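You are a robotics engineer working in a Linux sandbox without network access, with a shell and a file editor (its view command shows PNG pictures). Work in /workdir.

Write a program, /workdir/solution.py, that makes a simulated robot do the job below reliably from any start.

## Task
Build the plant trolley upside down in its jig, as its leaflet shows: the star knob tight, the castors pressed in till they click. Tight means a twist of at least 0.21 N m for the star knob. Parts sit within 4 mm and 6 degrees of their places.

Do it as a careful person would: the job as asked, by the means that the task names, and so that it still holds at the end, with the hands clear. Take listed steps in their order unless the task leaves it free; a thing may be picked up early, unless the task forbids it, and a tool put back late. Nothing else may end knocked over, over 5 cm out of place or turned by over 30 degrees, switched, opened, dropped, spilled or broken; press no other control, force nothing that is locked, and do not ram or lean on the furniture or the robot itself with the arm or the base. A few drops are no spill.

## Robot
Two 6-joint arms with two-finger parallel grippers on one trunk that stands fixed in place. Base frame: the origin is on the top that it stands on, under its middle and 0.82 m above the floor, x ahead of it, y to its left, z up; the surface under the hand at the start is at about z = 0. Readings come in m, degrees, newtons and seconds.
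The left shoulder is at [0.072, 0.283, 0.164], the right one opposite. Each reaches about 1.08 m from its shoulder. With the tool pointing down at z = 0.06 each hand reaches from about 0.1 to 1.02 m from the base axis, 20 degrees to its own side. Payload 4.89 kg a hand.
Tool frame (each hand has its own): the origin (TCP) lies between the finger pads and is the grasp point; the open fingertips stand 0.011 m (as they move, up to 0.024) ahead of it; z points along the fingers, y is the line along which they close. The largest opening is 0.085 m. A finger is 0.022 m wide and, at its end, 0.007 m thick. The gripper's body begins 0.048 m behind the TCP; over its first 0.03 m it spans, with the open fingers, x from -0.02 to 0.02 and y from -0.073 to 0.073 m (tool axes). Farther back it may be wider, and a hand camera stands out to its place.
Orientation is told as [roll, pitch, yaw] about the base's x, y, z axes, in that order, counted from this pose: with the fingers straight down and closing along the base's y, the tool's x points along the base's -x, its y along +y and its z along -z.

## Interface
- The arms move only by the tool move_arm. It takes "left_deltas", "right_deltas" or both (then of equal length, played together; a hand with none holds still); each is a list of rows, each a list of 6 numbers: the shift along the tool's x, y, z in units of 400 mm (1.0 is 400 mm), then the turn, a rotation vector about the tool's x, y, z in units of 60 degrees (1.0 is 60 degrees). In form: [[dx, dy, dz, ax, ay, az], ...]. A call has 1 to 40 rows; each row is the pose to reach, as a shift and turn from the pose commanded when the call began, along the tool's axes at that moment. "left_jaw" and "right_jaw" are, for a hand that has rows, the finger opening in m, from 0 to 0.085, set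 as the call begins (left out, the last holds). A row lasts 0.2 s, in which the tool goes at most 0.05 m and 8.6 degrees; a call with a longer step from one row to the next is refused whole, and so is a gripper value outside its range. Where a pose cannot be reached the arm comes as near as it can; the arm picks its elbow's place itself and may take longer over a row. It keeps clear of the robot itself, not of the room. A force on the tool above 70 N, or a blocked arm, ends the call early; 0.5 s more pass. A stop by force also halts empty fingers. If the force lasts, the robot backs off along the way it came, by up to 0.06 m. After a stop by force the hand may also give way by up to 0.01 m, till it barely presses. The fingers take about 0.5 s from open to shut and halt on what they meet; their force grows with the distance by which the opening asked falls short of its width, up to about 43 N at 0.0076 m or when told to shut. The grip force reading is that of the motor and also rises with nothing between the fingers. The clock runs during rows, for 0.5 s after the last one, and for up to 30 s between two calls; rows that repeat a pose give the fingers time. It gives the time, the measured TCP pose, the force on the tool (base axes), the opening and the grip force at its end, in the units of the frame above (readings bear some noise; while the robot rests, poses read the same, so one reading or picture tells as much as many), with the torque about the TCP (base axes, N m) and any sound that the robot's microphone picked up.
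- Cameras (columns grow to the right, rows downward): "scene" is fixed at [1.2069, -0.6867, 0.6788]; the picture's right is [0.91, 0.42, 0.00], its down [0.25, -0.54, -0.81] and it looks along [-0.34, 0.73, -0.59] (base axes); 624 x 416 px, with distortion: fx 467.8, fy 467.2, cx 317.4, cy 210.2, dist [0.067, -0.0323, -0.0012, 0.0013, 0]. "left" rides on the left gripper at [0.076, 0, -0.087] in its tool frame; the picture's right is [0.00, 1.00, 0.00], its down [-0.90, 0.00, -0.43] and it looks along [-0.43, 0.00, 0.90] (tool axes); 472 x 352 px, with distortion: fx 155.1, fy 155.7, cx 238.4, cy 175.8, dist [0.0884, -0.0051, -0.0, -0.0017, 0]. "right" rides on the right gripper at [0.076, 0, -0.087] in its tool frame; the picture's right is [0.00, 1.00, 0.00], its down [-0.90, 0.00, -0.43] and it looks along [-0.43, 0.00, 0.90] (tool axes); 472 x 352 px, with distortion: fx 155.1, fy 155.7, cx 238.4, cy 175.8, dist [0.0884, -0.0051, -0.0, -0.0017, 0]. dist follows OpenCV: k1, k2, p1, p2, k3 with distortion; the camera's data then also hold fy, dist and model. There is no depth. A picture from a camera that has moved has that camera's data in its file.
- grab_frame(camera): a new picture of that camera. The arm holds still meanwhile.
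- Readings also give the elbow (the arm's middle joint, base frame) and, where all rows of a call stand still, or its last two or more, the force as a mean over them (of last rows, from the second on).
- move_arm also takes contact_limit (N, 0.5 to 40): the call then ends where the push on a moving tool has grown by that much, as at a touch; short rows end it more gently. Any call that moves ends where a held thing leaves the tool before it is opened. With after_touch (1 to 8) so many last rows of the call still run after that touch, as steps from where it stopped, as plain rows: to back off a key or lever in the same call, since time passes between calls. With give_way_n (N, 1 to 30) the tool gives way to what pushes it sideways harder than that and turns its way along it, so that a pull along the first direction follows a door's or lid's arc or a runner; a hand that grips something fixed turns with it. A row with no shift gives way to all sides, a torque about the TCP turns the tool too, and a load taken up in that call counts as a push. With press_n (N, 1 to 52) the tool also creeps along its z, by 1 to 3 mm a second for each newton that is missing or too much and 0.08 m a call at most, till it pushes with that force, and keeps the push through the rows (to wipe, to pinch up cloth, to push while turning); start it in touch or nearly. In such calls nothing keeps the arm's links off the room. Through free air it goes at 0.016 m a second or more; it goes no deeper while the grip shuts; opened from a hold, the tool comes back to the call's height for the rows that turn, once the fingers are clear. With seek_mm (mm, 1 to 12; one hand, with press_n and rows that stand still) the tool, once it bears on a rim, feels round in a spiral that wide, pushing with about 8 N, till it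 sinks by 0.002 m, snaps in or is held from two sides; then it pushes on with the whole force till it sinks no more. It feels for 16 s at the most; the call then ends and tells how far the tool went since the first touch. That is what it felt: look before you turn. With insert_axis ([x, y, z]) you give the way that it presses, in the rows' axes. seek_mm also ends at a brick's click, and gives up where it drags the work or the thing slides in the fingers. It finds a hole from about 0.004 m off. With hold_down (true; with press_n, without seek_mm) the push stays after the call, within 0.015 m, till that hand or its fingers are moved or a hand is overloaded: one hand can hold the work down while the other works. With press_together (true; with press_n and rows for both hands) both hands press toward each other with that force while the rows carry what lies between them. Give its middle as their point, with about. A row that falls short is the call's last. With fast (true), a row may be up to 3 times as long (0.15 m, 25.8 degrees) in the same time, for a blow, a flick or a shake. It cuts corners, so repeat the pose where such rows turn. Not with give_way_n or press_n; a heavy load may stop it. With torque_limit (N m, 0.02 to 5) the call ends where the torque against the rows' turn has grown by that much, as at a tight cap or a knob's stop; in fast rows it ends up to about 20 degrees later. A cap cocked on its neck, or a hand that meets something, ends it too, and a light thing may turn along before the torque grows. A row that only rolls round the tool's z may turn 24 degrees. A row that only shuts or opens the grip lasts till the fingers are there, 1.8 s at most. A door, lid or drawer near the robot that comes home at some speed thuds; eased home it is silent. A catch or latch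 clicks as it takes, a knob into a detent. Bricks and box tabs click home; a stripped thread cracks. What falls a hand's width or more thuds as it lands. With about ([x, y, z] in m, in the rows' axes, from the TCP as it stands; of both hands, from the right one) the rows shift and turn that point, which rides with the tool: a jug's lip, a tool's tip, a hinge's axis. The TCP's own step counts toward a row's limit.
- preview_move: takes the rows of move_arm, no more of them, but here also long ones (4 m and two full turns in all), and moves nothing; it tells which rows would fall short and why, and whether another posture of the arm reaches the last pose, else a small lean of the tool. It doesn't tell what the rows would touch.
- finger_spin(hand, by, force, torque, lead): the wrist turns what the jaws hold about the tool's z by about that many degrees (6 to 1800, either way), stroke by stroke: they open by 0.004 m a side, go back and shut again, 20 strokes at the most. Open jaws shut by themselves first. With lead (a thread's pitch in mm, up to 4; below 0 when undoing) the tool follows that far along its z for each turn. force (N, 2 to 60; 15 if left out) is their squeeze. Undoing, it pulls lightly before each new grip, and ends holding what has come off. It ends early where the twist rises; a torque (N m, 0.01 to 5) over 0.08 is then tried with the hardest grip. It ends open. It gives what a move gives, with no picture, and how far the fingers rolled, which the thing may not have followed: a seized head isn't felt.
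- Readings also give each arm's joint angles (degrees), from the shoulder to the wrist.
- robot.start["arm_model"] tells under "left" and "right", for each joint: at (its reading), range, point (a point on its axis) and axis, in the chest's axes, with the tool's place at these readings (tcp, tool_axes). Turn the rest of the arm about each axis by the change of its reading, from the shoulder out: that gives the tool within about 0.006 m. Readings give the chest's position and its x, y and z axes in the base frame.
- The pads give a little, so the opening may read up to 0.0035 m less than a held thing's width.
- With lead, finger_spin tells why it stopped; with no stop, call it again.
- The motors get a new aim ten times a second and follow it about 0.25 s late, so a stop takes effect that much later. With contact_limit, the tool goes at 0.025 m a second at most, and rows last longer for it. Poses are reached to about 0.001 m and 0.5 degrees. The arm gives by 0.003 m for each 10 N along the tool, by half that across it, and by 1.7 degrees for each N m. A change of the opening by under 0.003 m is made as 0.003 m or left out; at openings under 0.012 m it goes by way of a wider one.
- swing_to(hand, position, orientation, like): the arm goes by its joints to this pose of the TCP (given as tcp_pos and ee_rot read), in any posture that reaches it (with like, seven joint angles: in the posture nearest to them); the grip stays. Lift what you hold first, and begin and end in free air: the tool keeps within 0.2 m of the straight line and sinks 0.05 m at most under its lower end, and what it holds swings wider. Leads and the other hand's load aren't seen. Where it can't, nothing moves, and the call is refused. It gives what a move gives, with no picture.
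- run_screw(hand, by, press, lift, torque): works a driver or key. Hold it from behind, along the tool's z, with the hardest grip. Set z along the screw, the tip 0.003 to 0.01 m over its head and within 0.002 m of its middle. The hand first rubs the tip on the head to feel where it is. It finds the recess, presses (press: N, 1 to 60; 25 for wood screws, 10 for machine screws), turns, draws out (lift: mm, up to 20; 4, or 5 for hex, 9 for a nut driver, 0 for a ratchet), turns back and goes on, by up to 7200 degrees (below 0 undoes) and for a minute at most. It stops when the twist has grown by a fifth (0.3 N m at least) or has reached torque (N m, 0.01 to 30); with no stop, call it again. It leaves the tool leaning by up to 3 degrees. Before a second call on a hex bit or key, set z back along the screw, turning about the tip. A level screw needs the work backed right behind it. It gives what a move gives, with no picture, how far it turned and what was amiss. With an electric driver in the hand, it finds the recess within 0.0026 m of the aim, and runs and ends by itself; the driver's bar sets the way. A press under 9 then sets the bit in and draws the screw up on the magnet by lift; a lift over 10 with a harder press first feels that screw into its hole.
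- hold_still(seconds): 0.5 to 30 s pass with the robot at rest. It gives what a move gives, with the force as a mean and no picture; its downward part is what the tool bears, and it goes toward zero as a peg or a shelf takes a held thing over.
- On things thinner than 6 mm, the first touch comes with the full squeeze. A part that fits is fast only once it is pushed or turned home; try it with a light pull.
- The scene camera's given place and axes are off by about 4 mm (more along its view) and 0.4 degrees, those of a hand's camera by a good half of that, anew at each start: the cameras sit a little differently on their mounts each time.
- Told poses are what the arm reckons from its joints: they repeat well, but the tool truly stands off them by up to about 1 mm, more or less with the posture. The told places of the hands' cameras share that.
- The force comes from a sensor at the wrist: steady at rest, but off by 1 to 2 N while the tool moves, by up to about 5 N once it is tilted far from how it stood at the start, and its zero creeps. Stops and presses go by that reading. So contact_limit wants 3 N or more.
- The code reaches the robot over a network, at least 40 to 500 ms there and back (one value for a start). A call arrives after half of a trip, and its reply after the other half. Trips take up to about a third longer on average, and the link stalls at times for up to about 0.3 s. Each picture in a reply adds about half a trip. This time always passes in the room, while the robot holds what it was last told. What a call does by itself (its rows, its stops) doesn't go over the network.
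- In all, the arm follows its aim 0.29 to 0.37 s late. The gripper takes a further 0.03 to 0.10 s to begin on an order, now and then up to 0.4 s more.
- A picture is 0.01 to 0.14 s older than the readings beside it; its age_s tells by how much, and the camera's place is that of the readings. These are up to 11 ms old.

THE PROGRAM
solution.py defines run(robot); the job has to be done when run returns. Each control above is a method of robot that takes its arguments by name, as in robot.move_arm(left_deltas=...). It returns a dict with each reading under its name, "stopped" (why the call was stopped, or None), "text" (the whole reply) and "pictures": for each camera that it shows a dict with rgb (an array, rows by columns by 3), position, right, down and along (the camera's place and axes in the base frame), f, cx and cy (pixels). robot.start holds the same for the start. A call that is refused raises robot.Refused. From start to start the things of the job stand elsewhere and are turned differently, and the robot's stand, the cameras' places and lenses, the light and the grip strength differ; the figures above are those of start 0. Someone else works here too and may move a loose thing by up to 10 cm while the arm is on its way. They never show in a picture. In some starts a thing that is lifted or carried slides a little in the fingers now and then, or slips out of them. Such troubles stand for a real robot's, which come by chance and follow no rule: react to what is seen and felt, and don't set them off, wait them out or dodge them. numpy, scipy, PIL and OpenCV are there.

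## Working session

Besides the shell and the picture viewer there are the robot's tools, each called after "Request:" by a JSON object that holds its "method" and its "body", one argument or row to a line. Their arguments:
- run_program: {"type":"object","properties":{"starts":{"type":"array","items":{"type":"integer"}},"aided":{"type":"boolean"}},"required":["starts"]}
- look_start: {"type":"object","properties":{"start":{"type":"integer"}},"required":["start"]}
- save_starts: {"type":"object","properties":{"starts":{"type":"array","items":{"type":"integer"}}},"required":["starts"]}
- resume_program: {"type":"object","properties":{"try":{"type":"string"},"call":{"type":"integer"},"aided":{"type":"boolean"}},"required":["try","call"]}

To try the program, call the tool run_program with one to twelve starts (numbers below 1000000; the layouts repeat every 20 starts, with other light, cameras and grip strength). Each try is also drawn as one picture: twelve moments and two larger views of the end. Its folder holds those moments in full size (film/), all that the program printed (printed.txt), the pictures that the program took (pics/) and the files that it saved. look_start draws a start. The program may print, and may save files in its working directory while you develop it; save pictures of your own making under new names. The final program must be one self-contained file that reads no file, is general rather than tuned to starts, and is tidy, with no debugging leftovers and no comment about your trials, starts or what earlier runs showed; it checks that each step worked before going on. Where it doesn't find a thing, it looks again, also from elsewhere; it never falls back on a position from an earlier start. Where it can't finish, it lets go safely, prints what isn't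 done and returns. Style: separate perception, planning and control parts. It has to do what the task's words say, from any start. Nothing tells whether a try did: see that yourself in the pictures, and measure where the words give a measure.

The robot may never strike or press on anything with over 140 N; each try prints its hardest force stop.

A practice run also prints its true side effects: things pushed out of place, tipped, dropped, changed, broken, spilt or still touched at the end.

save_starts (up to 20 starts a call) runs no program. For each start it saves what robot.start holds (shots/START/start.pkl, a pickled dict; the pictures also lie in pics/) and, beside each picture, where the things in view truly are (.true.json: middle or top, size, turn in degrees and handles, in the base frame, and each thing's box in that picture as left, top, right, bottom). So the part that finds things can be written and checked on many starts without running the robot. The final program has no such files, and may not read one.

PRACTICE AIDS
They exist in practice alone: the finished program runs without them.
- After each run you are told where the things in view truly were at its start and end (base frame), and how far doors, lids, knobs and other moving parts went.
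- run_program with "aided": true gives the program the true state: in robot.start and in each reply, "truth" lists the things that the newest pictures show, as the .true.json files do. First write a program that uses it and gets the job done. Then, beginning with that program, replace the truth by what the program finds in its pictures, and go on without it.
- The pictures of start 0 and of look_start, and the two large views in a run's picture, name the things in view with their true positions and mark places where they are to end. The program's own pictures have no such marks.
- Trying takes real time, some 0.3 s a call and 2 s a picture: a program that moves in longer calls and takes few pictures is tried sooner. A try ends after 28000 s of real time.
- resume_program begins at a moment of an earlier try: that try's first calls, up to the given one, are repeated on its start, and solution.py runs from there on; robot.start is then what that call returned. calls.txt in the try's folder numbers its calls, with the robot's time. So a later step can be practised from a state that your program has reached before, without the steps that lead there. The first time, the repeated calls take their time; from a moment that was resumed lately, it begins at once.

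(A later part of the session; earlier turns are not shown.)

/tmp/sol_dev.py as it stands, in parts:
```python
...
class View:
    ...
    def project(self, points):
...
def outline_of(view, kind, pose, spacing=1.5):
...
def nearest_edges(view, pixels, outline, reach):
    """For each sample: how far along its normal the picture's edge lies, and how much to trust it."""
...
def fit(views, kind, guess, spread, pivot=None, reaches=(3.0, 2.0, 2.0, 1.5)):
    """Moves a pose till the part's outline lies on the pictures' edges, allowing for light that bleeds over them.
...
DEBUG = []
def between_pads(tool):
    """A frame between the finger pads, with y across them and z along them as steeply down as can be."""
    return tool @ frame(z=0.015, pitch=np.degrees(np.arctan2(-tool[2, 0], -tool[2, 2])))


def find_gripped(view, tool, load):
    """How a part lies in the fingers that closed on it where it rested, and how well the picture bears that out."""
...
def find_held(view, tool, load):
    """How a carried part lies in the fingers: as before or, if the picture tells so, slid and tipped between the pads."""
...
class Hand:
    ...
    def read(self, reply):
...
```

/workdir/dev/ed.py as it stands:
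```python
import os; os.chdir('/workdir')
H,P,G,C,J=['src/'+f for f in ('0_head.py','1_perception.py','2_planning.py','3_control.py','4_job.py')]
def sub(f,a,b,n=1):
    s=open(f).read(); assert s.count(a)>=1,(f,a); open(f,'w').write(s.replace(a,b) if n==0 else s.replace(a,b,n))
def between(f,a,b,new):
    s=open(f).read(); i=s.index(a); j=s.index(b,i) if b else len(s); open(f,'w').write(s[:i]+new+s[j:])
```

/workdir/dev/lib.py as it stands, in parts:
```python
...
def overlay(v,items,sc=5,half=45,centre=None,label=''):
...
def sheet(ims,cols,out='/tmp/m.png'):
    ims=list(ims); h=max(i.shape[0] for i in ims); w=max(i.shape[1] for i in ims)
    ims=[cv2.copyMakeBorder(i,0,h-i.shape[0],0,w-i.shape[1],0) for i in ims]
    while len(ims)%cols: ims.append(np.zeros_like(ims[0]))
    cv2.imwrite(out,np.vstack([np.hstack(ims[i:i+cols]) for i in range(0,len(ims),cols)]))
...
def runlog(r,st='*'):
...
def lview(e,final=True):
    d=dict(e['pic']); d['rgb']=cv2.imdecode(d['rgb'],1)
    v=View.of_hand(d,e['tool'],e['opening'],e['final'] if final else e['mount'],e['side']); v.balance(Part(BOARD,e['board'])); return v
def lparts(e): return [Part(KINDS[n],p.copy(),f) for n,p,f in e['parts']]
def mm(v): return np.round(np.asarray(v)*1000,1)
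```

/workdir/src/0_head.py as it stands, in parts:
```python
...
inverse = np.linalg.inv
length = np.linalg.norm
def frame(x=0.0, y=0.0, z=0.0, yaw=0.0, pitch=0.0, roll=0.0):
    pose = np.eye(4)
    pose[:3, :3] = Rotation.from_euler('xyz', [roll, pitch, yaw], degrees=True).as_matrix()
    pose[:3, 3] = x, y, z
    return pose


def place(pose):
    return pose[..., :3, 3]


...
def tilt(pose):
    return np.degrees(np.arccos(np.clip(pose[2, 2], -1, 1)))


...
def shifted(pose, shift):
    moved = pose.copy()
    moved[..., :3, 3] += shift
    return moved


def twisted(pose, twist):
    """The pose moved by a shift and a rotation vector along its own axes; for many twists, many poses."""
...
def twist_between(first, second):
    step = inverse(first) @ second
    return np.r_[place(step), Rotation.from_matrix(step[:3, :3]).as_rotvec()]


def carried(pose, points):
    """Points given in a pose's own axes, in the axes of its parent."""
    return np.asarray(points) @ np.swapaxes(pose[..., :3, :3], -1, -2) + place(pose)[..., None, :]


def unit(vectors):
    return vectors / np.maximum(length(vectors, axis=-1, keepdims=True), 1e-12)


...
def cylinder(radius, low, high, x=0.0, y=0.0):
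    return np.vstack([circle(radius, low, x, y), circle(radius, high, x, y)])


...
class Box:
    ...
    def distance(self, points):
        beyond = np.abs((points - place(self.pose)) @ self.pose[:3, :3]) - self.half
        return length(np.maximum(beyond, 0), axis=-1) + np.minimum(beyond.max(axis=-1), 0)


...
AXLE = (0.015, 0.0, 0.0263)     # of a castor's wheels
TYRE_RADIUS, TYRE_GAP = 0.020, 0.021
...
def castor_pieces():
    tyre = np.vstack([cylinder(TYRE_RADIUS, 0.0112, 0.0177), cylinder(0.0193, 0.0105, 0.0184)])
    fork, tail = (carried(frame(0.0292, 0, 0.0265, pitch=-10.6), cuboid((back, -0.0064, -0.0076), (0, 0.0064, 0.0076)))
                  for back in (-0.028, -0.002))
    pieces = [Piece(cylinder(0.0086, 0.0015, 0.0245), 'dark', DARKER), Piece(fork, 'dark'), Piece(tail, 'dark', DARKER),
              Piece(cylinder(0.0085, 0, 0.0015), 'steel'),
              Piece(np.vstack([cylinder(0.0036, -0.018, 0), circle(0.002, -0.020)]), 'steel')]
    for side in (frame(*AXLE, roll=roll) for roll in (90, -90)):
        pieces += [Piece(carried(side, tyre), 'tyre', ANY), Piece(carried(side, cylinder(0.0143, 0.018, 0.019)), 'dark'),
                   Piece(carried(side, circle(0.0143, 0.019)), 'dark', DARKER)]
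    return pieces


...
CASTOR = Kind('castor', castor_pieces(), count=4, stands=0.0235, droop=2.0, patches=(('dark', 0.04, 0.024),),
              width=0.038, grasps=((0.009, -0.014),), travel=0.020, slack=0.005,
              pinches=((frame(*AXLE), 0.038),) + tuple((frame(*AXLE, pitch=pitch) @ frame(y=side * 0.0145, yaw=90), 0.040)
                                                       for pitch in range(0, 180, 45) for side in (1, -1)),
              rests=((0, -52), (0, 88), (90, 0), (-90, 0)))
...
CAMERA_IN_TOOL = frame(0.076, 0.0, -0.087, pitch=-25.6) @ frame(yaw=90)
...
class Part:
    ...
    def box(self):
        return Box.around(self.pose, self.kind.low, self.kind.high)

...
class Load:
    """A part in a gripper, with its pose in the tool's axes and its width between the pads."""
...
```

```bash
cd /workdir/dev && echo "[(14,100),(14,101),(14,102),(14,103),(15,104),(17,105),(17,106),(18,107),(18,108),(18,109),(18,110)]" > runs.txt && cat > s9.py <<'E'
from lib import *
ims=[]
for r,st,ns in((18,107,(336,361)),(18,109,(333,337)),(14,101,(323,))):
    L=runlog(r,st)
    for n in ns:
        e=[e for e in L if e['n']==n][0]; v=lview(e); tool=e['tool']; p=lparts(e)[e['load'][0]]
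        ts=[t for t in e['truth'] if t['name']=='twin castor']; t=min(ts,key=lambda t:length(np.array(t['centre'])-place(tool)))
        a=[e for e in L if e['n']<n and e['tag']=='grip']
        hold=e['load'][1]
        h=find_held(v,tool,Load(p,hold,0.038,0.8))
        print(st,n,t,'\n hold0',mm(place(hold)),'est',mm(place(h)), 'true centre in tool',mm(carried(inverse(tool),[t['centre']])[0]),'est centre',mm(carried(h,[CASTOR.middle])[0]), 'tool tilt',180-tilt(tool),'est tilt',tilt(tool@h))
        c=v.project(carried(tool@h,[CASTOR.middle]))[0]
        ims+=[overlay(v,[],7,30,c,'%d %d'%(st,n)),overlay(v,[(CASTOR.whole,tool@h)],7,30,c)]
sheet(ims,4)
E
python3 s9.py
```

```text
107 336 {'name': 'twin castor', 'centre': [0.687, 0.09, 0.109], 'size': [0.044, 0.038, 0.066], 'yaw': -179.0, 'tilt': 7, 'foot_top_z': [0.073, 0.145]} 
 hold0 [ 7.9  0.5 36.8] est [ 7.   0.3 58.5] true centre in tool [-3.4 -0.3 42.6] est centre [-6.7  0.3 45.9] tool tilt 0.1999999999979707 est tilt 2.114062800773691
107 361 {'name': 'twin castor', 'centre': [0.772, 0.123, 0.128], 'size': [0.044, 0.038, 0.066], 'yaw': 45.0, 'tilt': 6, 'foot_top_z': [0.093, 0.164]} 
 hold0 [ 7.   0.2 58.5] est [ 7.4 -0.  62.6] true centre in tool [-3.8 -0.1 47.5] est centre [-6.4 -0.  50. ] tool tilt 2.202270438666119 est tilt 0.38467076330013866
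109 333 {'name': 'twin castor', 'centre': [0.899, 0.092, 0.092], 'size': [0.044, 0.038, 0.066], 'yaw': -179.0, 'tilt': 10, 'foot_top_z': [0.055, 0.128]} 
 hold0 [ 2.9  0.3 43.1] est [-2.6  0.3 64. ] true centre in tool [-9.6 -0.3 44. ] est centre [-12.1   0.3  48. ] tool tilt 20.20023718190535 est tilt 5.621576528136678
109 337 {'name': 'twin castor', 'centre': [0.838, 0.271, 0.12], 'size': [0.044, 0.038, 0.066], 'yaw': 105.0, 'tilt': 5, 'foot_top_z': [0.085, 0.155]} 
 hold0 [-2.6  0.3 64. ] est [-2.7  0.4 64. ] true centre in tool [-9.   0.  44.7] est centre [-12.1   0.4  48. ] tool tilt 14.400000000000006 est tilt 0.18381204882437094
101 323 {'name': 'twin castor', 'centre': [0.854, 0.042, 0.096], 'size': [0.044, 0.038, 0.066], 'yaw': 90.0, 'tilt': 5, 'foot_top_z': [0.061, 0.131]} 
 hold0 [ 5.1  0.5 41.8] est [-0.4  0.4 65.5] true centre in tool [-10.5   0.7  48. ] est centre [-12.3   0.4  51.1] tool tilt 12.106511234646547 est tilt 6.573109922107624
```

View /tmp/m.png

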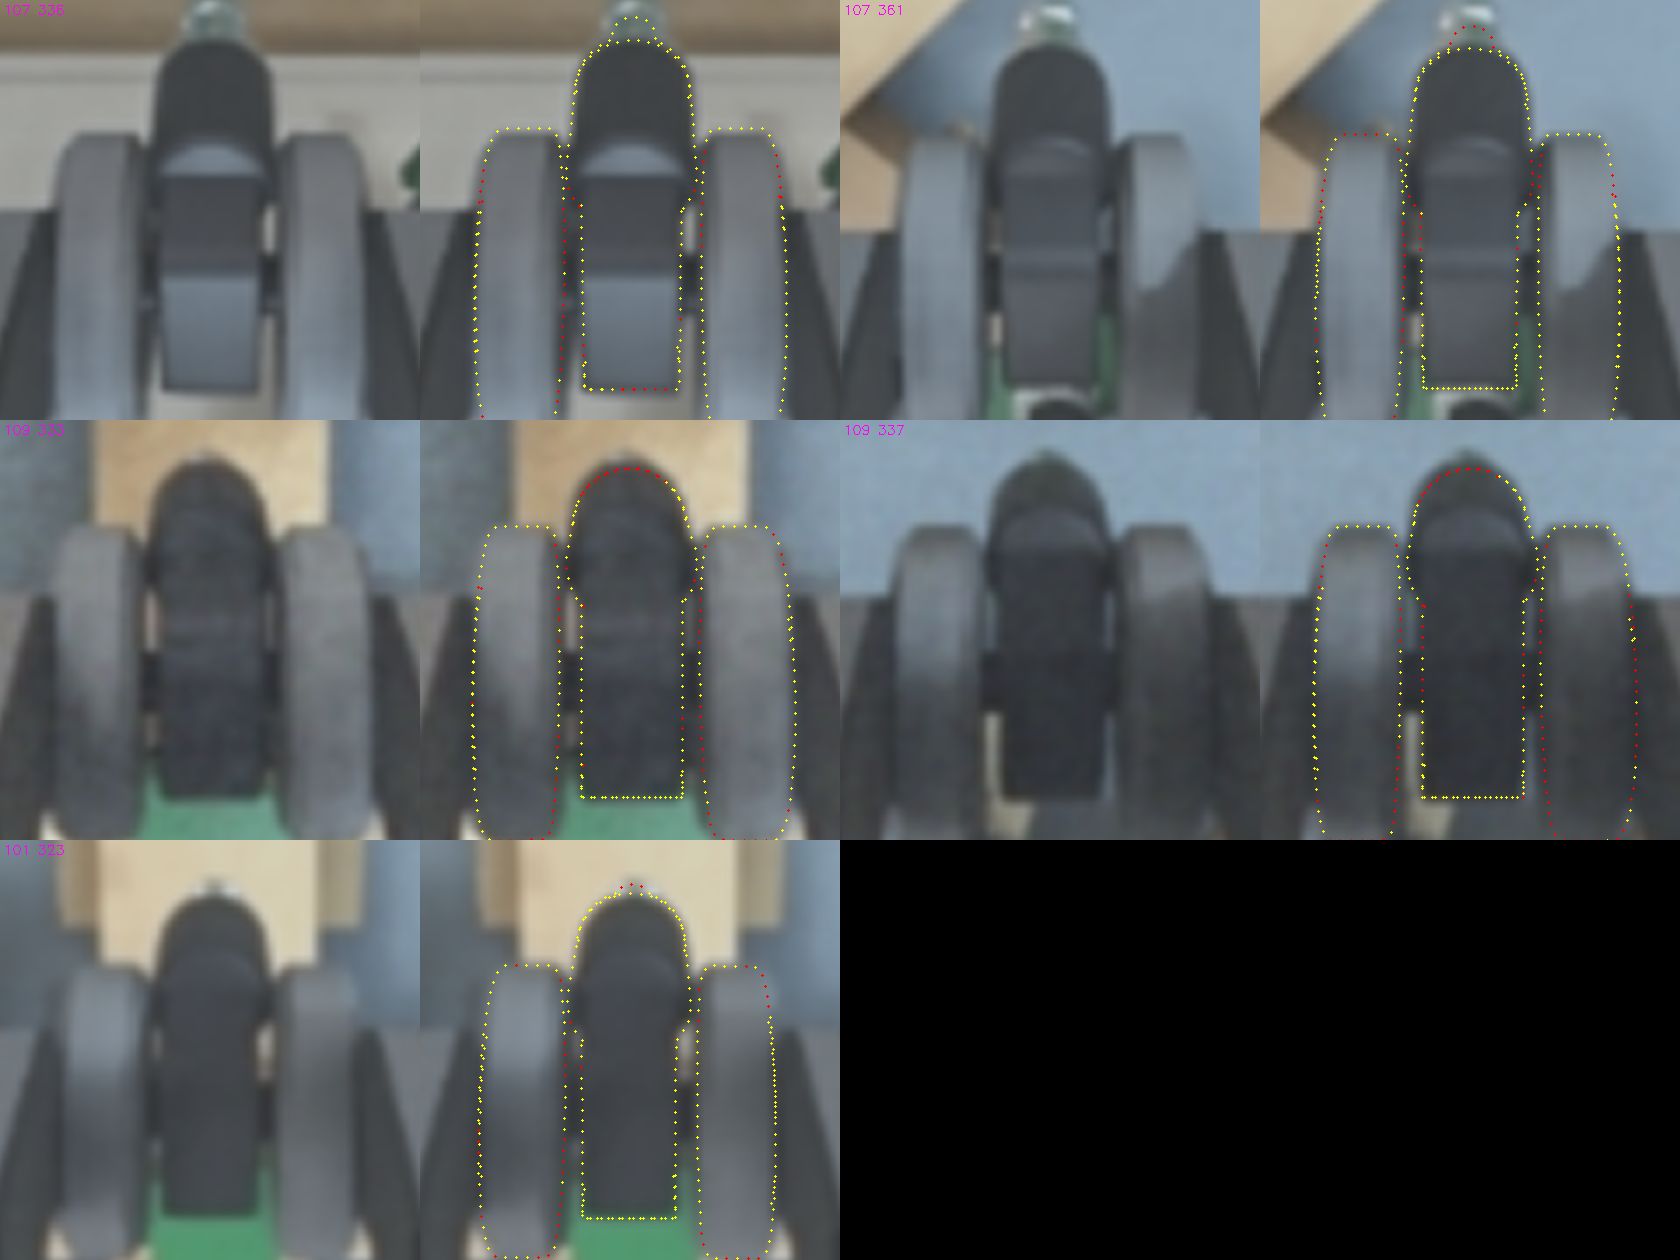

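```bash
cd /workdir/dev && cat > s10.py <<'E'
from lib import *
ims=[]
for r,st,ns in((18,107,(336,338,349,361)),(18,109,(333,337)),(14,101,(323,))):
    L=runlog(r,st)
    for n in ns:
        e=[e for e in L if e['n']==n][0]; v=lview(e); tool=e['tool']; p=lparts(e)[e['load'][0]]
        ts=[t for t in e['truth'] if t['name']=='twin castor']; t=min(ts,key=lambda t:length(np.array(t['centre'])-place(tool)))
        it=inverse(tool); print(st,n)
        for sg in(1,-1):
            T=frame(*t['centre'],t['yaw'],pitch=sg*t['tilt'])@frame(*-CASTOR.middle)
            q,m=fit([v],CASTOR.whole,T,(0.001,0.001,0.001,0.2,0.2,0.2),between_pads(tool))
            q2,m2=fit([v],CASTOR.whole,T,(0.003,0.001,0.003,0.2,8,0.3),T@frame(*AXLE),(3,2,2,1.5,1.5,1.))
            f=lambda q:'axle %s tip %s pitch %.1f'%(mm(carried(it@q,[AXLE])[0]),mm(carried(it@q,[(0,0,-0.02)])[0]),np.degrees(np.arctan2((it@q)[0,2],-(it@q)[2,2])))
            print('  ',sg,f(T),'| %.2f'%m,f(q),'| %.2f'%m2,f(q2))
            c=v.project(carried(q,[CASTOR.middle]))[0]
            if n in(336,361,333,323): ims+=[overlay(v,[(CASTOR.whole,q2)],6,34,c,'%d %d %d'%(st,n,sg))]
        print('   hold0',f(tool@e['load'][1]))
sheet(ims,4)
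E
python3 s10.py
```

```text
107 336
   1 axle [-6.9 -0.3 29.8] tip [13.8 -0.5 73.8] pitch -7.2 | 0.93 axle [-8.2  0.2 30.2] tip [12.5  0.  74.3] pitch -7.2 | 0.97 axle [-9.5  0.2 32.1] tip [ 9.4  0.1 76.9] pitch -4.9
   -1 axle [-3.7 -0.3 29.3] tip [ 5.7 -0.4 77.1] pitch 6.8 | 0.86 axle [-5.3  0.  29. ] tip [ 4.1 -0.  76.7] pitch 6.8 | 0.90 axle [-7.5  0.2 31. ] tip [ 5.5  0.1 77.8] pitch 2.4
   hold0 axle [-7.2  0.5 10.5] tip [ 7.9  0.5 56.8] pitch -0.1
107 338
   1 axle [-6.9 -0.  30.2] tip [13.8  0.  74.2] pitch -7.3 | 0.91 axle [-8.4  0.4 30.3] tip [12.4  0.4 74.4] pitch -7.3 | 0.94 axle [-9.6  0.1 32.2] tip [ 9.8  0.2 76.9] pitch -5.6
   -1 axle [-4.7 -0.  29.8] tip [ 8.1  0.  76.7] pitch 2.7 | 0.84 axle [-6.2  0.4 29.3] tip [ 6.5  0.4 76.3] pitch 2.7 | 0.94 axle [-9.2  0.2 31.9] tip [ 9.2  0.2 76.9] pitch -4.3
   hold0 axle [-9.1  0.3 32.9] tip [ 7.8  0.3 78.5] pitch -2.3
107 349
   1 axle [-6.2  0.6 29.2] tip [14.4  0.7 73.3] pitch -7.1 | 0.84 axle [-7.4  0.5 29. ] tip [13.2  0.6 73.1] pitch -7.1 | 0.93 axle [-9.5  0.2 32.2] tip [10.   0.3 76.8] pitch -5.6
   -1 axle [-3.9  0.6 28.8] tip [ 8.7  0.8 75.8] pitch 2.9 | 0.77 axle [-5.3  0.4 28.1] tip [ 7.3  0.5 75.1] pitch 2.9 | 0.92 axle [-9.   0.3 31.7] tip [ 9.6  0.4 76.7] pitch -4.5
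   hold0 axle [-9.1  0.2 32.9] tip [ 7.8  0.3 78.5] pitch -2.3
107 361
   1 axle [-7.4 -0.1 34.7] tip [14.  -0.1 78.4] pitch -8.2 | 0.81 axle [-8.1 -0.2 35.5] tip [13.4 -0.1 79.2] pitch -8.2 | 0.84 axle [-9.4  0.1 37.6] tip [ 9.8  0.1 82.3] pitch -5.2
   -1 axle [-4.7 -0.1 34.2] tip [ 7.2 -0.1 81.4] pitch 3.8 | 0.80 axle [-5.7 -0.1 33.9] tip [ 6.2  0.  81.1] pitch 3.8 | 0.85 axle [-8.9  0.  37.1] tip [ 9.4  0.1 82.2] pitch -4.1
   hold0 axle [-9.1  0.2 32.9] tip [ 7.8  0.3 78.5] pitch -2.3
109 333
   1 axle [-9.  -0.3 30.7] tip [-2.5 -0.4 79. ] pitch 10.2 | 0.78 axle [-8.9  0.  31.8] tip [-2.3 -0.1 80. ] pitch 10.2 | 0.86 axle [-9.7  0.1 33.4] tip [-4.6 -0.1 81.8] pitch 12.0
   -1 axle [-4.5 -0.3 31.7] tip [-14.8  -0.4  79.3] pitch 30.2 | 0.60 axle [-4.2 -0.1 32.6] tip [-14.5  -0.2  80.2] pitch 30.2 | 0.69 axle [-5.4  0.2 35.8] tip [-17.2   0.1  83.1] pitch 32.0
   hold0 axle [-2.2  0.3 13.3] tip [-4.   0.3 61.9] pitch 20.0
109 337
   1 axle [-8.6  0.  31.4] tip [-1.4  0.1 79.5] pitch 9.4 | 0.81 axle [-8.6  0.2 31.6] tip [-1.4  0.3 79.8] pitch 9.4 | 0.88 axle [-9.6  0.3 33.2] tip [-3.9  0.4 81.5] pitch 11.2
   -1 axle [-6.3  0.  31.7] tip [-7.6  0.1 80.3] pitch 19.4 | 0.60 axle [-5.7  0.1 32. ] tip [-6.9  0.1 80.6] pitch 19.4 | 0.87 axle [-8.9  0.3 32.4] tip [-4.   0.4 80.8] pitch 12.1
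   hold0 axle [-10.5   0.3  34.8] tip [-7.7  0.3 83.4] pitch 14.6
101 323
   1 axle [-10.6   0.6  34.7] tip [-1.5  1.  82.5] pitch 7.1 | 0.78 axle [-10.9   0.5  35.3] tip [-1.8  0.9 83.1] pitch 7.1 | 0.89 axle [-12.1   0.4  37.3] tip [-4.5  0.8 85.3] pitch 9.0
   -1 axle [-8.3  0.6 34.9] tip [-7.6  1.  83.5] pitch 17.1 | 0.67 axle [-9.5  0.4 34.4] tip [-8.8  0.8 83. ] pitch 17.1 | 0.89 axle [-11.4   0.5  36.5] tip [-4.4  0.8 84.6] pitch 9.7
   hold0 axle [-4.1  0.4 12.9] tip [ 1.   0.6 61.3] pitch 12.0
```

```bash
cd /workdir/dev && cat > s11.py <<'E'
from lib import *
import collections
RUNS=eval(open('/workdir/dev/runs.txt').read())
acc=collections.defaultdict(list); own=collections.defaultdict(list)
for r,st in RUNS:
    for e in runlog(r,st):
        if not e['load'] or e['tag']!='grip': continue
        v=lview(e); tool=e['tool']; p=lparts(e)[e['load'][0]]; k=p.kind
        h,m=find_gripped(v,tool,Load(p,e['load'][1],0)); T=tool@h
        if T[2,2]<0.99 or m==0: continue
        piv=shifted(between_pads(tool),Part(k,T).middle-place(between_pads(tool)))
        q,m2=fit([v],k.whole,T,(0.003,0.001,0.003,0.2,8,0.3),piv,(3,2,2,1.5,1.5,1.))
        it=inverse(tool); d=carried(it@q,[k.middle])[0]-carried(h,[k.middle])[0]; los=unit(carried(h,[k.middle])[0]-place(CAMERA_IN_TOOL))
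        pit=np.degrees(Rotation.from_matrix((it@q)[:3,:3]@h[:3,:3].T).as_rotvec()[1])
        acc[k.name].append((d@los*1000,pit))
        if k is CASTOR:
            print(st,e['n'],'flip %.0f'%h[0,0],'%.2f %.2f'%(m,m2),mm(d),'%.1f'%pit)
            o=outline_of(v,k.whole,T); px=v.project(carried(T,o.points)); g,t=nearest_edges(v,px,o,2.)
            for n in np.unique(o.owners):
                for nm,sel in(('out',o.normals[:,0]*np.sign(px[:,0]-v.centre[0])>0.8),('in',o.normals[:,0]*np.sign(px[:,0]-v.centre[0])<-0.8),('top',o.normals[:,1]<-0.8),('bot',o.normals[:,1]>0.8)):
                    s=sel&(o.owners==n)&(t>0.5)
                    if s.sum()>1: own[(int(np.sign(h[0,0])),int(n if n<8 else n-3),nm)].append(np.median(g[s]))
for k,a in acc.items(): print(k,len(a),np.mean(a,0).round(1),np.std(a,0).round(1))
for k,a in sorted(own.items()): print(k,len(a),'%.2f %.2f'%(np.mean(a),np.std(a)))
E
python3 s11.py
```

```text
105 382 flip -1 0.83 0.83 [ 0.9  0.3 -1.3] -1.4
105 411 flip -1 0.82 0.83 [-1.  -0.5  0.9] -0.4
105 434 flip -1 0.79 0.80 [-0.6 -0.   0.6] -0.4
105 458 flip -1 0.85 0.81 [-0.9 -0.4  1.9] 2.0
106 329 flip -1 0.81 0.84 [-0.6 -0.1 -0.6] -3.1
106 358 flip -1 0.66 0.74 [-1.4 -0.4  2.9] 4.3
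106 380 flip -1 0.62 0.76 [-2.1 -0.5  2.2] 0.7
106 410 flip -1 0.77 0.83 [-1.6 -0.3  1.1] -2.4
107 281 flip -1 0.89 0.79 [ 0.7  0.6 -1.3] -2.6
107 308 flip -1 0.77 0.82 [-0.   0.  -0.3] -1.9
107 332 flip -1 0.79 0.84 [-0.1 -0.1  0. ] -0.8
107 403 flip 1 0.67 0.70 [-0.   0.1  0.2] 0.7
107 425 flip -1 0.79 0.84 [-0.7 -0.3  1. ] -0.6
108 300 flip -1 0.82 0.85 [-0.5  0.3  0.3] -1.0
108 328 flip -1 0.76 0.76 [-1.1 -0.1  1.7] 4.7
108 353 flip -1 0.68 0.77 [-1.7 -0.7  2.1] 0.9
108 380 flip -1 0.81 0.84 [-1.1 -0.2  1.3] 0.2
109 328 flip -1 0.82 0.83 [-0.2  0.1 -0.2] -2.2
109 350 flip -1 0.73 0.84 [-0.9  0.3  0.9] -2.0
109 379 flip -1 0.74 0.78 [-1.5 -0.4  1.3] -3.5
109 401 flip -1 0.79 0.81 [-1.9 -0.5  2.6] -1.7
109 462 flip 1 0.72 0.64 [-1.2  0.1  1.1] 0.3
109 483 flip -1 0.81 0.82 [-1.6 -0.5  1.9] -1.7
110 283 flip -1 0.82 0.82 [ 0.1 -0.2 -0.4] -1.3
110 312 flip -1 0.76 0.81 [-1.5 -0.6  1.8] -2.1
110 336 flip -1 0.74 0.85 [-1.6 -0.4  2.1] -1.6
110 363 flip -1 0.78 0.84 [-0.7 -0.4  0.9] -1.7
cross beam 6 [0.4 0.1] [0.6 0.1]
washer 6 [0.7 2.1] [0.3 0.7]
star knob 6 [-0.5 -1.2] [0.4 1.1]
end guard 40 [ 0.4 -0.4] [0.6 0.6]
socket 25 [ 1.2 -2.6] [0.7 3.1]
castor 27 [ 1.2 -0.7] [1.3 1.9]
(-1, 0, 'out') 25 -0.18 0.31
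(-1, 0, 'top') 25 -0.32 0.36
(-1, 1, 'bot') 25 -0.19 0.32
(-1, 1, 'out') 25 0.18 0.34
(-1, 2, 'bot') 25 -0.19 0.32
(-1, 2, 'out') 25 0.33 0.38
(-1, 3, 'out') 25 -0.44 0.45
(-1, 3, 'top') 25 -0.64 0.38
(-1, 4, 'out') 11 -0.06 0.94
(-1, 4, 'top') 5 -0.19 0.42
(-1, 5, 'bot') 50 0.11 0.48
(-1, 5, 'in') 50 0.02 0.52
(-1, 5, 'out') 50 -0.60 0.57
(-1, 5, 'top') 50 0.04 0.53
(-1, 6, 'out') 25 -0.17 0.40
(1, 0, 'bot') 2 -0.04 0.12
(1, 0, 'out') 2 -0.07 0.09
(1, 1, 'out') 2 0.34 0.03
(1, 1, 'top') 2 -0.42 0.30
(1, 2, 'out') 2 0.42 0.11
(1, 2, 'top') 2 -0.45 0.30
(1, 3, 'out') 2 -0.17 0.23
(1, 5, 'bot') 4 0.14 0.17
(1, 5, 'in') 4 -1.05 0.17
(1, 5, 'out') 4 -0.24 0.68
(1, 5, 'top') 4 -0.52 0.34
(1, 6, 'out') 2 0.63 1.12
```

```bash
cd /workdir/dev && python3 - <<'E'
from ed import *
sub(H,"cylinder(TYRE_RADIUS, 0.0112, 0.0177), cylinder(0.0193, 0.0105, 0.0184)","cylinder(TYRE_RADIUS, 0.0112, 0.0172), cylinder(0.0192, 0.0105, 0.018)")
sub(H,"(back, -0.0064, -0.0076), (0, 0.0064, 0.0076)","(back, -0.0066, -0.0076), (0, 0.0066, 0.0076)")
sub(H,"cylinder(0.0086, 0.0015, 0.0245)","cylinder(0.0085, 0.0015, 0.0245)")
sub(H,"cylinder(0.0085, 0, 0.0015)","cylinder(0.008, 0, 0.0015)")
E
python3 s11.py | tail -32; python3 s10.py | grep -v '  -1'
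```

```text
cross beam 6 [0.4 0.1] [0.6 0.1]
washer 6 [0.7 2.1] [0.3 0.7]
star knob 6 [-0.5 -1.2] [0.4 1.1]
end guard 40 [ 0.4 -0.4] [0.6 0.6]
socket 25 [ 1.2 -2.6] [0.7 3.1]
castor 27 [1.1 0.2] [0.8 1.3]
(-1, 0, 'out') 25 0.06 0.29
(-1, 0, 'top') 25 -0.29 0.33
(-1, 1, 'bot') 25 -0.10 0.28
(-1, 1, 'out') 25 -0.11 0.18
(-1, 2, 'bot') 25 -0.09 0.28
(-1, 2, 'out') 25 -0.11 0.22
(-1, 3, 'out') 15 -0.05 0.23
(-1, 3, 'top') 21 -0.18 0.35
(-1, 4, 'out') 11 -0.14 0.61
(-1, 4, 'top') 8 -0.40 0.46
(-1, 5, 'bot') 50 0.26 0.46
(-1, 5, 'in') 50 0.17 0.54
(-1, 5, 'out') 50 -0.28 0.31
(-1, 5, 'top') 50 0.12 0.39
(-1, 6, 'out') 30 -0.44 0.28
(1, 0, 'bot') 2 0.06 0.18
(1, 0, 'out') 2 -0.02 0.00
(1, 1, 'out') 2 -0.00 0.05
(1, 1, 'top') 2 -0.14 0.05
(1, 2, 'out') 2 0.10 0.10
(1, 2, 'top') 2 -0.10 0.02
(1, 5, 'bot') 4 0.34 0.24
(1, 5, 'in') 4 -1.04 0.17
(1, 5, 'out') 4 0.06 0.32
(1, 5, 'top') 4 -0.66 0.45
(1, 6, 'out') 4 0.32 0.49
107 336
   1 axle [-6.8 -0.3 29.8] tip [13.9 -0.5 73.8] pitch -7.2 | 0.90 axle [-8.1  0.2 30.1] tip [12.6  0.1 74.2] pitch -7.2 | 0.95 axle [-8.8  0.3 31.1] tip [10.2  0.1 75.9] pitch -5.1
   hold0 axle [-7.2  0.5 10.5] tip [ 7.9  0.5 56.8] pitch -0.1
107 338
   1 axle [-6.9 -0.  30.2] tip [13.9  0.  74.2] pitch -7.3 | 0.88 axle [-8.3  0.2 30.4] tip [12.4  0.3 74.4] pitch -7.3 | 0.91 axle [-8.9  0.2 31.1] tip [11.3  0.3 75.4] pitch -6.6
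   hold0 axle [-9.1  0.3 32.9] tip [ 7.8  0.3 78.5] pitch -2.3
107 349
   1 axle [-6.1  0.6 29.2] tip [14.5  0.7 73.3] pitch -7.1 | 0.87 axle [-7.9  0.3 29.9] tip [12.7  0.4 74. ] pitch -7.1 | 0.89 axle [-8.9  0.3 31.2] tip [11.7  0.4 75.2] pitch -7.1
   hold0 axle [-9.1  0.2 32.9] tip [ 7.8  0.3 78.5] pitch -2.3
107 361
   1 axle [-7.4 -0.1 34.7] tip [14.1 -0.1 78.4] pitch -8.2 | 0.80 axle [-8.1  0.2 35.6] tip [13.3  0.2 79.3] pitch -8.2 | 0.82 axle [-8.5  0.2 36.4] tip [10.2  0.2 81.3] pitch -4.6
   hold0 axle [-9.1  0.2 32.9] tip [ 7.8  0.3 78.5] pitch -2.3
109 333
   1 axle [-9.  -0.3 30.7] tip [-2.4 -0.4 79. ] pitch 10.2 | 0.79 axle [-9.   0.  32.1] tip [-2.5 -0.1 80.3] pitch 10.2 | 0.86 axle [-9.6  0.1 33.3] tip [-3.7 -0.  81.6] pitch 11.0
   hold0 axle [-2.2  0.3 13.3] tip [-4.   0.3 61.9] pitch 20.0
109 337
   1 axle [-8.6  0.  31.4] tip [-1.4  0.1 79.5] pitch 9.4 | 0.87 axle [-9.   0.3 32.3] tip [-1.7  0.3 80.4] pitch 9.4 | 0.89 axle [-10.7   0.1  34.7] tip [-3.3  0.2 82.9] pitch 9.2
   hold0 axle [-10.5   0.3  34.8] tip [-7.7  0.3 83.4] pitch 14.6
101 323
   1 axle [-10.6   0.6  34.7] tip [-1.4  1.  82.5] pitch 7.1 | 0.83 axle [-11.1   0.5  35.7] tip [-2.   0.9 83.5] pitch 7.1 | 0.87 axle [-12.4   0.5  37.6] tip [-3.6  0.9 85.5] pitch 7.6
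   hold0 axle [-4.1  0.4 12.9] tip [ 1.   0.6 61.3] pitch 12.0
```

```bash
cd /workdir/dev && python3 held.py > /tmp/held_before.txt; cat /tmp/held_before.txt | cut -c1-200; python3 - <<'E'
from ed import *
between(P,"            guess = pivot @ frame(z=slide, pitch=tip)","    DEBUG[:] = found","""            slid, sway = pivot @ frame(z=slide), 400 * max(slide - 0.005, 0)
            guess = slid @ frame(pitch=tip) @ inverse(pivot) @ taken
            if Part(kind, guess).box.distance(place(tool @ frame(z=0.02))) < 0.004:
                pose, match = fit([view], edges, guess, (0.0004, 0.0005, 0.002, 0.2, 1 + abs(tip) / 4 + sway, 0.3), slid)
                tipped = tilt(inverse(taken) @ pose) - 1.5 * sway
                found.append((match - np.interp(tipped, (0, 8, 40), (0, 0.1, 0.18)), pose))
""")
E
python3 held.py > /tmp/held_after.txt; diff /tmp/held_before.txt /tmp/held_after.txt | grep '^>' | cut -c1-200
```

```text
14/100:80 star knob       A 0.53 nom 0.48 [ 0.  0. -0.]  -0 | alt 0.53 [-0.1  0.   1.2]  -0 | true-est [0.9 0.5 0.3] tilt 0/0
14/100:208 socket          A 0.00 nom 0.35 [-0.  0.  0.]  -0 | alt 0.52 [-0.  0.  0.]  -0 | true-est [ 31.5 169.  -55.8] tilt 0/0
14/101:323 castor     SLID A 0.00 nom 0.35 [ 0. -0. -0.]   0 | alt 0.81 [-6.4 -0.  23.1]   2 | true-est [-0.3 -0.7  1.4] tilt 5/2
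14/103:77 star knob       A 0.00 nom 0.45 [-0. -0.  0.]   0 | alt 0.38 [-0.   0.3 -0.4]  -0 | true-est [ 0.3  2.1 -0.4] tilt 0/0
17/105:66 washer          A 0.95 nom 0.79 [0.  0.5 0. ]   0 | alt 0.78 [-0.4  0.5  0.8]  -0 | true-est [ 1.5 -1.7  0.3] tilt 0/0
17/105:160 end guard       A 0.88 nom 0.65 [ 0.  -0.1  0. ]   0 | alt 0.66 [-0.1 -0.1  0.2]  -0 | true-est [0.2 1.2 0.2] tilt 0/0
17/105:207 end guard       A 0.86 nom 0.65 [0. 0. 0.]   0 | alt 0.66 [-0.1  0.   0.2]   0 | true-est [-1.   0.3  0.2] tilt 0/0
17/105:240 end guard       A 0.87 nom 0.67 [-0.  0. -0.]   0 | alt 0.68 [ 0.1  0.  -0.1]  -0 | true-est [-0.3 -0.9 -0.3] tilt 1/0
17/106:66 washer          A 0.89 nom 0.69 [-0.  -0.3 -0. ]  -0 | alt 0.87 [-0.1 -0.6 -0.4]   0 | true-est [-0.6  0.1 -0.4] tilt 0/0
17/106:184 end guard       A 0.85 nom 0.52 [-0.   0.1 -0. ]   0 | alt 0.76 [-0.9 -0.1  3.5]   3 | true-est [-0.3  0.9  1.1] tilt 5/3
17/106:200 end guard       A 0.85 nom 0.67 [-0. -0. -0.]   0 | alt 0.67 [-0.2 -0.1  0.2]   0 | true-est [-1.  -1.2 -0.3] tilt 0/0
17/106:298 socket          A 0.88 nom 0.75 [-0.   0.5 -0. ]   0 | alt 0.82 [-0.2  0.7  0.6]  -0 | true-est [ 0.4 -0.   0.1] tilt 0/0
17/106:334 castor          A 0.81 nom 0.59 [-0.  -0.1  0. ]  -0 | alt 0.79 [-2.3  0.3  4.3]  -1 | true-est [-0.8  0.3  3.6] tilt 1/0
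17/106:413 castor     SLID A 0.88 nom 0.50 [-0.   0.4  0. ]   0 | alt 0.83 [-1.9  0.   7.1]  -0 | true-est [ 0.4 -0.6  2.1] tilt 2/0
18/107:105 end guard       A 0.74 nom 0.60 [ 0. -0.  0.]  -0 | alt 0.61 [ 0.  -0.   0.1]  -0 | true-est [-0.2 -0.8  0.5] tilt 0/0
18/107:158 end guard       A 0.96 nom 0.77 [ 0. -0.  0.]   0 | alt 0.77 [-0.  -0.   0.1]   0 | true-est [-0.2  1.3  0.4] tilt 0/0
18/107:177 end guard       A 0.84 nom 0.65 [-0.  0. -0.]  -0 | alt 0.66 [-0.3  0.1  0.3]  -0 | true-est [-0.5 -0.9  0.5] tilt 0/0
18/107:311 castor          A 0.86 nom 0.65 [0. 0. 0.]   0 | alt 0.89 [-0.   0.1  2.7]   0 | true-est [ 0.7 -2.1  0.4] tilt 2/0
18/107:336 castor     SLID A 0.81 nom 0.40 [-0.  0. -0.]  -0 | alt 0.92 [-0.3  0.2 19.7]  -0 | true-est [2.1 0.6 0.7] tilt 7/0
18/107:338 castor     SLID A 0.81 nom 0.42 [ 0.  0. -0.]  -0 | alt 0.91 [-0.1  0.3 19.9]   3 | true-est [2.  0.3 0.5] tilt 5/1
18/107:349 castor     SLID A 0.81 nom 0.43 [ 0.  0. -0.]   0 | alt 0.89 [-0.1  0.3 19.9]   3 | true-est [ 2.7 -0.4  1.5] tilt 5/1
18/107:361 castor     SLID A 0.81 nom 0.41 [-0.  0.  0.]  -0 | alt 0.89 [ 0.7  0.  23.5]  -0 | true-est [-0.5 -0.7 -0.3] tilt 6/2
18/108:99 star knob       A 0.70 nom 0.57 [0.  0.4 0. ]  -0 | alt 0.57 [0.  0.4 0.2]  -0 | true-est [ 1.9 -0.2 -0. ] tilt 0/0
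18/108:137 end guard       A 0.96 nom 0.75 [0.  0.4 0. ]  -0 | alt 0.92 [-1.  -0.1  2.6]   0 | true-est [ 0.4  0.4 -1.3] tilt 4/0
18/108:175 end guard       A 0.88 nom 0.73 [0.  0.1 0. ]  -0 | alt 0.73 [ 0.2  0.1 -0.1]  -0 | true-est [-0.3  0.2 -0.7] tilt 0/0
18/108:213 end guard       A 0.84 nom 0.70 [ 0.  -0.1  0. ]   0 | alt 0.70 [-0.1 -0.1  0.4]  -0 | true-est [-0.2 -0.5  0.3] tilt 0/0
18/108:269 socket          A 0.88 nom 0.68 [ 0.  -0.6  0. ]   0 | alt 0.66 [-0.  -0.6  0.4]   0 | true-est [ 1.  -0.9 -0.2] tilt 0/0
18/108:286 socket          A 0.88 nom 0.73 [-0.  -0.1 -0. ]  -0 | alt 0.77 [-1.7 -0.2  0.6]  -6 | true-est [ 0.8 -0.4  0.6] tilt 0/0
18/109:74 cross beam      A 1.00 nom 0.58 [0.  0.1 0. ]  -0 | alt 0.92 [-0.6 -0.1  4.7]  -1 | true-est [-0.5 -1.   1.9] tilt 3/1
18/109:243 end guard       A 0.77 nom 0.64 [ 0. -0.  0.]  -0 | alt 0.64 [-0.1 -0.1  0.3]  -0 | true-est [-0.2 -0.7  0.2] tilt 0/0
18/109:263 socket          A 0.73 nom 0.55 [-0.   0.2 -0. ]  -0 | alt 0.67 [-3.4 -0.  -2.1] -13 | true-est [-1.2  1.  -0.1] tilt 0/0
18/109:280 socket          A 0.87 nom 0.67 [0.  0.3 0. ]   0 | alt 0.68 [-1.6  0.2  1.5]  -6 | true-est [0.7 0.8 0.4] tilt 0/0
18/109:297 socket          A 0.84 nom 0.38 [ 0. -0.  0.]  -0 | alt 0.45 [-0.2  0.1  2.7]  -0 | true-est [0.2 0.6 0. ] tilt 0/0
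18/109:333 castor     SLID A 0.85 nom 0.45 [0. 0. 0.]  -0 | alt 0.84 [-6.4  0.  20.9]   6 | true-est [0.6 0.6 3.6] tilt 10/6
18/109:337 castor     SLID A 0.85 nom 0.53 [ 0.  -0.2  0. ]   0 | alt 0.75 [-5.9 -0.3 21. ]   8 | true-est [ 0.3 -1.1  3. ] tilt 5/3
18/110:65 washer          A 0.95 nom 0.75 [-0.   0.1 -0. ]  -0 | alt 0.77 [-0.4 -0.1 -0.2]  -0 | true-est [-0.3  0.2  0.1] tilt 1/0
18/110:83 star knob       A 0.61 nom 0.51 [ 0. -0.  0.]   0 | alt 0.52 [0.  0.  0.3]  -0 | true-est [ 1.3  0.1 -0.5] tilt 0/0
18/110:105 end guard       A 0.78 nom 0.64 [0. 0. 0.]   0 | alt 0.65 [0.  0.1 0.4]   0 | true-est [ 0.1 -0.5  0. ] tilt 0/0
18/110:142 end guard       A 0.74 nom 0.60 [0.  0.1 0. ]   0 | alt 0.62 [-0.2  0.1  0.6]   0 | true-est [-0.  -0.5 -0.7] tilt 0/0
18/110:177 end guard       A 0.81 nom 0.68 [-0.  0.  0.]   0 | alt 0.68 [-0.3 -0.   0.3]  -0 | true-est [-0.7  0.4  0. ] tilt 0/0
18/110:251 socket          A 0.92 nom 0.78 [-0.  -0.8 -0. ]   0 | alt 0.81 [ 0.  -0.9 -0.3]   0 | true-est [-0.2 -0.4  0.5] tilt 0/0
162
> 14/100:80 star knob       A 0.53 nom 0.48 [ 0.  0. -0.]  -0 | alt 0.53 [-0.1 -0.   1.2]  -0 | true-est [0.9 0.5 0.3] tilt 0/0
> 14/101:323 castor     SLID A 0.00 nom 0.35 [ 0. -0. -0.]   0 | alt 0.70 [-6.1  0.1 24.4]  -3 | true-est [-0.2 -0.2  2.7] tilt 5/3
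> 17/105:66 washer          A 0.95 nom 0.79 [0.  0.5 0. ]   0 | alt 0.78 [-0.1  0.5  0.2]   0 | true-est [ 1.5 -1.7  0.3] tilt 0/0
> 17/105:160 end guard       A 0.88 nom 0.65 [ 0.  -0.1  0. ]   0 | alt 0.65 [-0.  -0.1  0.1]   0 | true-est [0.2 1.2 0.2] tilt 0/0
> 17/106:184 end guard       A 0.85 nom 0.52 [-0.   0.1 -0. ]   0 | alt 0.72 [-0.  -0.   2.4]   4 | true-est [ 0.2  0.1 -0. ] tilt 5/4
> 17/106:298 socket          A 0.88 nom 0.75 [-0.   0.5 -0. ]   0 | alt 0.82 [-0.2  0.7  0.7]   0 | true-est [ 0.4 -0.   0.1] tilt 0/0
> 17/106:334 castor          A 0.81 nom 0.59 [-0.  -0.1  0. ]  -0 | alt 0.79 [-1.7  0.2  2.8]  -1 | true-est [-0.8  0.2  1.9] tilt 1/0
> 17/106:413 castor          A 0.88 nom 0.50 [-0.   0.4  0. ]   0 | alt 0.87 [-1.6  0.1  7. ]   2 | true-est [ 0.4 -0.3  2. ] tilt 2/2
> 18/107:158 end guard       A 0.96 nom 0.77 [ 0. -0.  0.]   0 | alt 0.77 [-0.1 -0.   0.3]   0 | true-est [-0.2  1.3  0.4] tilt 0/0
> 18/107:177 end guard       A 0.84 nom 0.65 [-0.  0. -0.]  -0 | alt 0.66 [-0.3  0.   0.3]  -0 | true-est [-0.5 -0.9  0.5] tilt 0/0
> 18/107:311 castor          A 0.86 nom 0.65 [0. 0. 0.]   0 | alt 0.90 [-0.1  0.1  2.9]  -0 | true-est [ 0.7 -2.2  0.6] tilt 2/0
> 18/107:336 castor     SLID A 0.81 nom 0.40 [-0.  0. -0.]  -0 | alt 0.94 [ 0.2  0.1 18.4]   3 | true-est [ 1.6  0.4 -0.6] tilt 7/3
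> 18/107:338 castor     SLID A 0.81 nom 0.42 [ 0.  0. -0.]  -0 | alt 0.92 [ 0.5  0.1 17.6]  -0 | true-est [ 1.2  0.1 -1.8] tilt 5/2
> 18/107:349 castor     SLID A 0.81 nom 0.43 [ 0.  0. -0.]   0 | alt 0.87 [ 0.9  0.  17.4]   4 | true-est [ 1.6 -0.7 -1. ] tilt 5/2
> 18/107:361 castor     SLID A 0.81 nom 0.41 [-0.  0.  0.]  -0 | alt 0.90 [ 0.6  0.1 23.7]  -1 | true-est [-0.5 -0.7 -0.1] tilt 6/3
> 18/108:137 end guard       A 0.96 nom 0.75 [0.  0.4 0. ]  -0 | alt 0.92 [-1.4 -0.1  3.3]  -1 | true-est [ 0.6 -0.   2.2] tilt 4/1
> 18/108:175 end guard       A 0.88 nom 0.73 [0.  0.1 0. ]  -0 | alt 0.73 [-0.3  0.1  0.6]  -0 | true-est [-0.3  0.2 -0.7] tilt 0/0
> 18/109:74 cross beam      A 1.00 nom 0.58 [0.  0.1 0. ]  -0 | alt 0.94 [-0.8 -0.   5. ]  -2 | true-est [-0.3 -0.9  2.2] tilt 3/2
> 18/109:280 socket          A 0.87 nom 0.67 [0.  0.3 0. ]   0 | alt 0.68 [-1.9  0.1  2.1]  -6 | true-est [0.7 0.8 0.4] tilt 0/0
> 18/109:333 castor     SLID A 0.85 nom 0.45 [0. 0. 0.]  -0 | alt 0.92 [-5.9 -0.  21.1]   9 | true-est [0.1 0.6 3.6] tilt 10/9
> 18/109:337 castor     SLID A 0.85 nom 0.53 [ 0.  -0.2  0. ]   0 | alt 0.77 [-2.5 -0.3 15.4]   6 | true-est [-0.2  0.6 -3.3] tilt 5/0
> 18/110:65 washer          A 0.95 nom 0.75 [-0.   0.1 -0. ]  -0 | alt 0.77 [-0.4 -0.1 -0.2]   0 | true-est [-0.3  0.2  0.1] tilt 1/0
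> 18/110:105 end guard       A 0.78 nom 0.64 [0. 0. 0.]   0 | alt 0.65 [-0.2  0.   0.7]   0 | true-est [ 0.1 -0.5  0. ] tilt 0/0
> 18/110:142 end guard       A 0.74 nom 0.60 [0.  0.1 0. ]   0 | alt 0.62 [-0.1  0.1  0.6]   0 | true-est [-0.  -0.5 -0.7] tilt 0/0
> 18/110:177 end guard       A 0.81 nom 0.68 [-0.  0.  0.]   0 | alt 0.68 [-0.3 -0.   0.4]  -0 | true-est [-0.7  0.4  0. ] tilt 0/0
```

```bash
cd /workdir/dev && cat > s12.py <<'E'
from lib import *
for r,st,ns in((18,107,(336,338,349,361)),(18,109,(333,337)),(14,101,(323,)),(17,106,(334,413))):
    L=runlog(r,st)
    for n in ns:
        e=[e for e in L if e['n']==n][0]; v=lview(e); tool=e['tool']; p=lparts(e)[e['load'][0]]
        ts=[t for t in e['truth'] if t['name']=='twin castor']; t=min(ts,key=lambda t:length(np.array(t['centre'])-place(tool)))
        T=frame(*t['centre'],t['yaw'],pitch=t['tilt'])@frame(*-CASTOR.middle)
        a=[x for x in L if x['n']<n and x['tag']=='grip']
        h0,m=find_gripped(lview(a[-1]),a[-1]['tool'],Load(p,a[-1]['load'][1],0)) if a else (e['load'][1],0.8)
        h=find_held(v,tool,Load(p,h0,0.038,m)); it=inverse(tool)
        tip=lambda q:mm(carried(inverse(T)@q,[(0,0,-0.02)])[0]+(0,0,0.02))
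        best=tool@h; s=np.array([i[0] for i in DEBUG]); tw=np.array([twist_between(best,i[1]) for i in DEBUG])
        out=[]
        for temp in(0.02,0.04,0.08):
            w=np.exp((s-s.max())/temp)*(length(tw[:,:3],axis=1)<0.008)*(length(tw[:,3:],axis=1)<0.2); out.append(tip(twisted(best,w@tw/w.sum())))
        print(st,n,tip(best),*out)
E
python3 s12.py
```

```text
107 336 [ 3.9  0.6 -0.1] [ 4.1  0.6 -0.4] [ 3.8  0.6 -0.2] [ 3.8  0.6 -0.2]
107 338 [5.3 0.1 0.5] [5.  0.1 0.5] [5.1 0.1 0.3] [5.2 0.1 0.2]
107 349 [ 3.5 -0.7  0.5] [ 6.1 -0.7 -1.1] [ 5.7 -0.7 -0.9] [ 5.4 -0.7 -0.8]
107 361 [ 6.   0.2 -1.4] [ 5.6  0.1 -1.2] [ 5.   0.1 -1. ] [ 4.5  0.1 -0.6]
109 333 [ 1.4  0.7 -3.7] [ 1.5  0.6 -3.2] [ 1.5  0.6 -3.1] [ 1.4  0.6 -2.9]
109 337 [ 1.7 -0.1  2.3] [ 1.9 -0.1  1.9] [ 2.  -0.1  1.9] [ 2.1 -0.1  2.1]
101 323 [ 5.4 -0.3 -4.3] [ 3.7 -0.3 -1.7] [ 3.5 -0.3 -1.1] [ 3.7 -0.3 -0.8]
106 334 [ 0.1  0.1 -2.2] [ 0.1  0.1 -1.6] [ 0.4  0.  -1.4] [ 0.4  0.  -1.8]
106 413 [ 0.3  0.5 -2. ] [ 0.5  0.5 -1.9] [ 0.9  0.6 -1.8] [ 1.3  0.6 -1.9]
```

```bash
cd /workdir/dev && python3 - <<'E'
s=open('s12.py').read()
i=s.index("        for temp in"); j=s.index("        print(st,n")
s=s[:i]+"""        for sx,sp,rs in((0.001,6,(3,2,2,1.5,1.5,1.)),(0.002,8,(3,2,2,1.5,1.5,1.)),(0.003,10,(3.,3.,2.,2.,2.))):
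            piv=shifted(between_pads(tool),Part(CASTOR,best).middle-place(between_pads(tool)))
            out.append(tip(fit([v],CASTOR.whole,best,(sx,0.0005,0.003,0.2,sp,0.3),piv,rs)[0]))
        piv=shifted(between_pads(tool),Part(CASTOR,best).middle-place(between_pads(tool)))
        out.append(tip(fit([v],CASTOR,best,(0.002,0.0005,0.003,0.2,8,0.3),piv,(3.,3.,2.,2.,2.))[0]))
"""+s[j:]
open('s12.py','w').write(s)
E
python3 s12.py
```

```text
107 336 [ 3.9  0.6 -0.1] [ 3.8  0.8 -1.4] [ 4.1  0.8 -1.7] [ 4.1  0.8 -1.6] [ 3.7  0.7 -0.3]
107 338 [5.3 0.1 0.5] [ 4.4  0.3 -1.1] [ 3.5  0.3 -1.1] [ 3.7  0.3 -1.1] [3.3 0.2 0.4]
107 349 [ 3.5 -0.7  0.5] [ 3.2 -0.5 -0.4] [ 3.4 -0.5 -0.7] [ 2.  -0.4 -1.1] [ 3.5 -0.5 -0.3]
107 361 [ 6.   0.2 -1.4] [ 4.3  0.3 -2.1] [ 4.4  0.3 -2.3] [ 4.5  0.2 -2.3] [ 4.5  0.2 -2.1]
109 333 [ 1.4  0.7 -3.7] [ 1.   0.6 -3.4] [ 1.   0.6 -3.4] [ 1.2  0.6 -3.3] [ 1.5  0.6 -3. ]
109 337 [ 1.7 -0.1  2.3] [ 0.6 -0.1  0.1] [ 1.3 -0.  -1.6] [ 2.  -0.  -3.6] [1.4 0.2 0. ]
101 323 [ 5.4 -0.3 -4.3] [ 1.9 -0.3 -3.2] [ 2.  -0.3 -3.6] [ 2.1 -0.4 -3.7] [ 2.2 -0.4 -3.3]
106 334 [ 0.1  0.1 -2.2] [ 0.3  0.3 -2.8] [ 0.4  0.3 -2.8] [ 0.5  0.3 -2.8] [ 0.7  0.2 -2.2]
106 413 [ 0.3  0.5 -2. ] [ 0.1  0.4 -2.6] [ 0.1  0.4 -2.7] [ 0.3  0.4 -2.7] [ 0.7  0.4 -1.8]
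```

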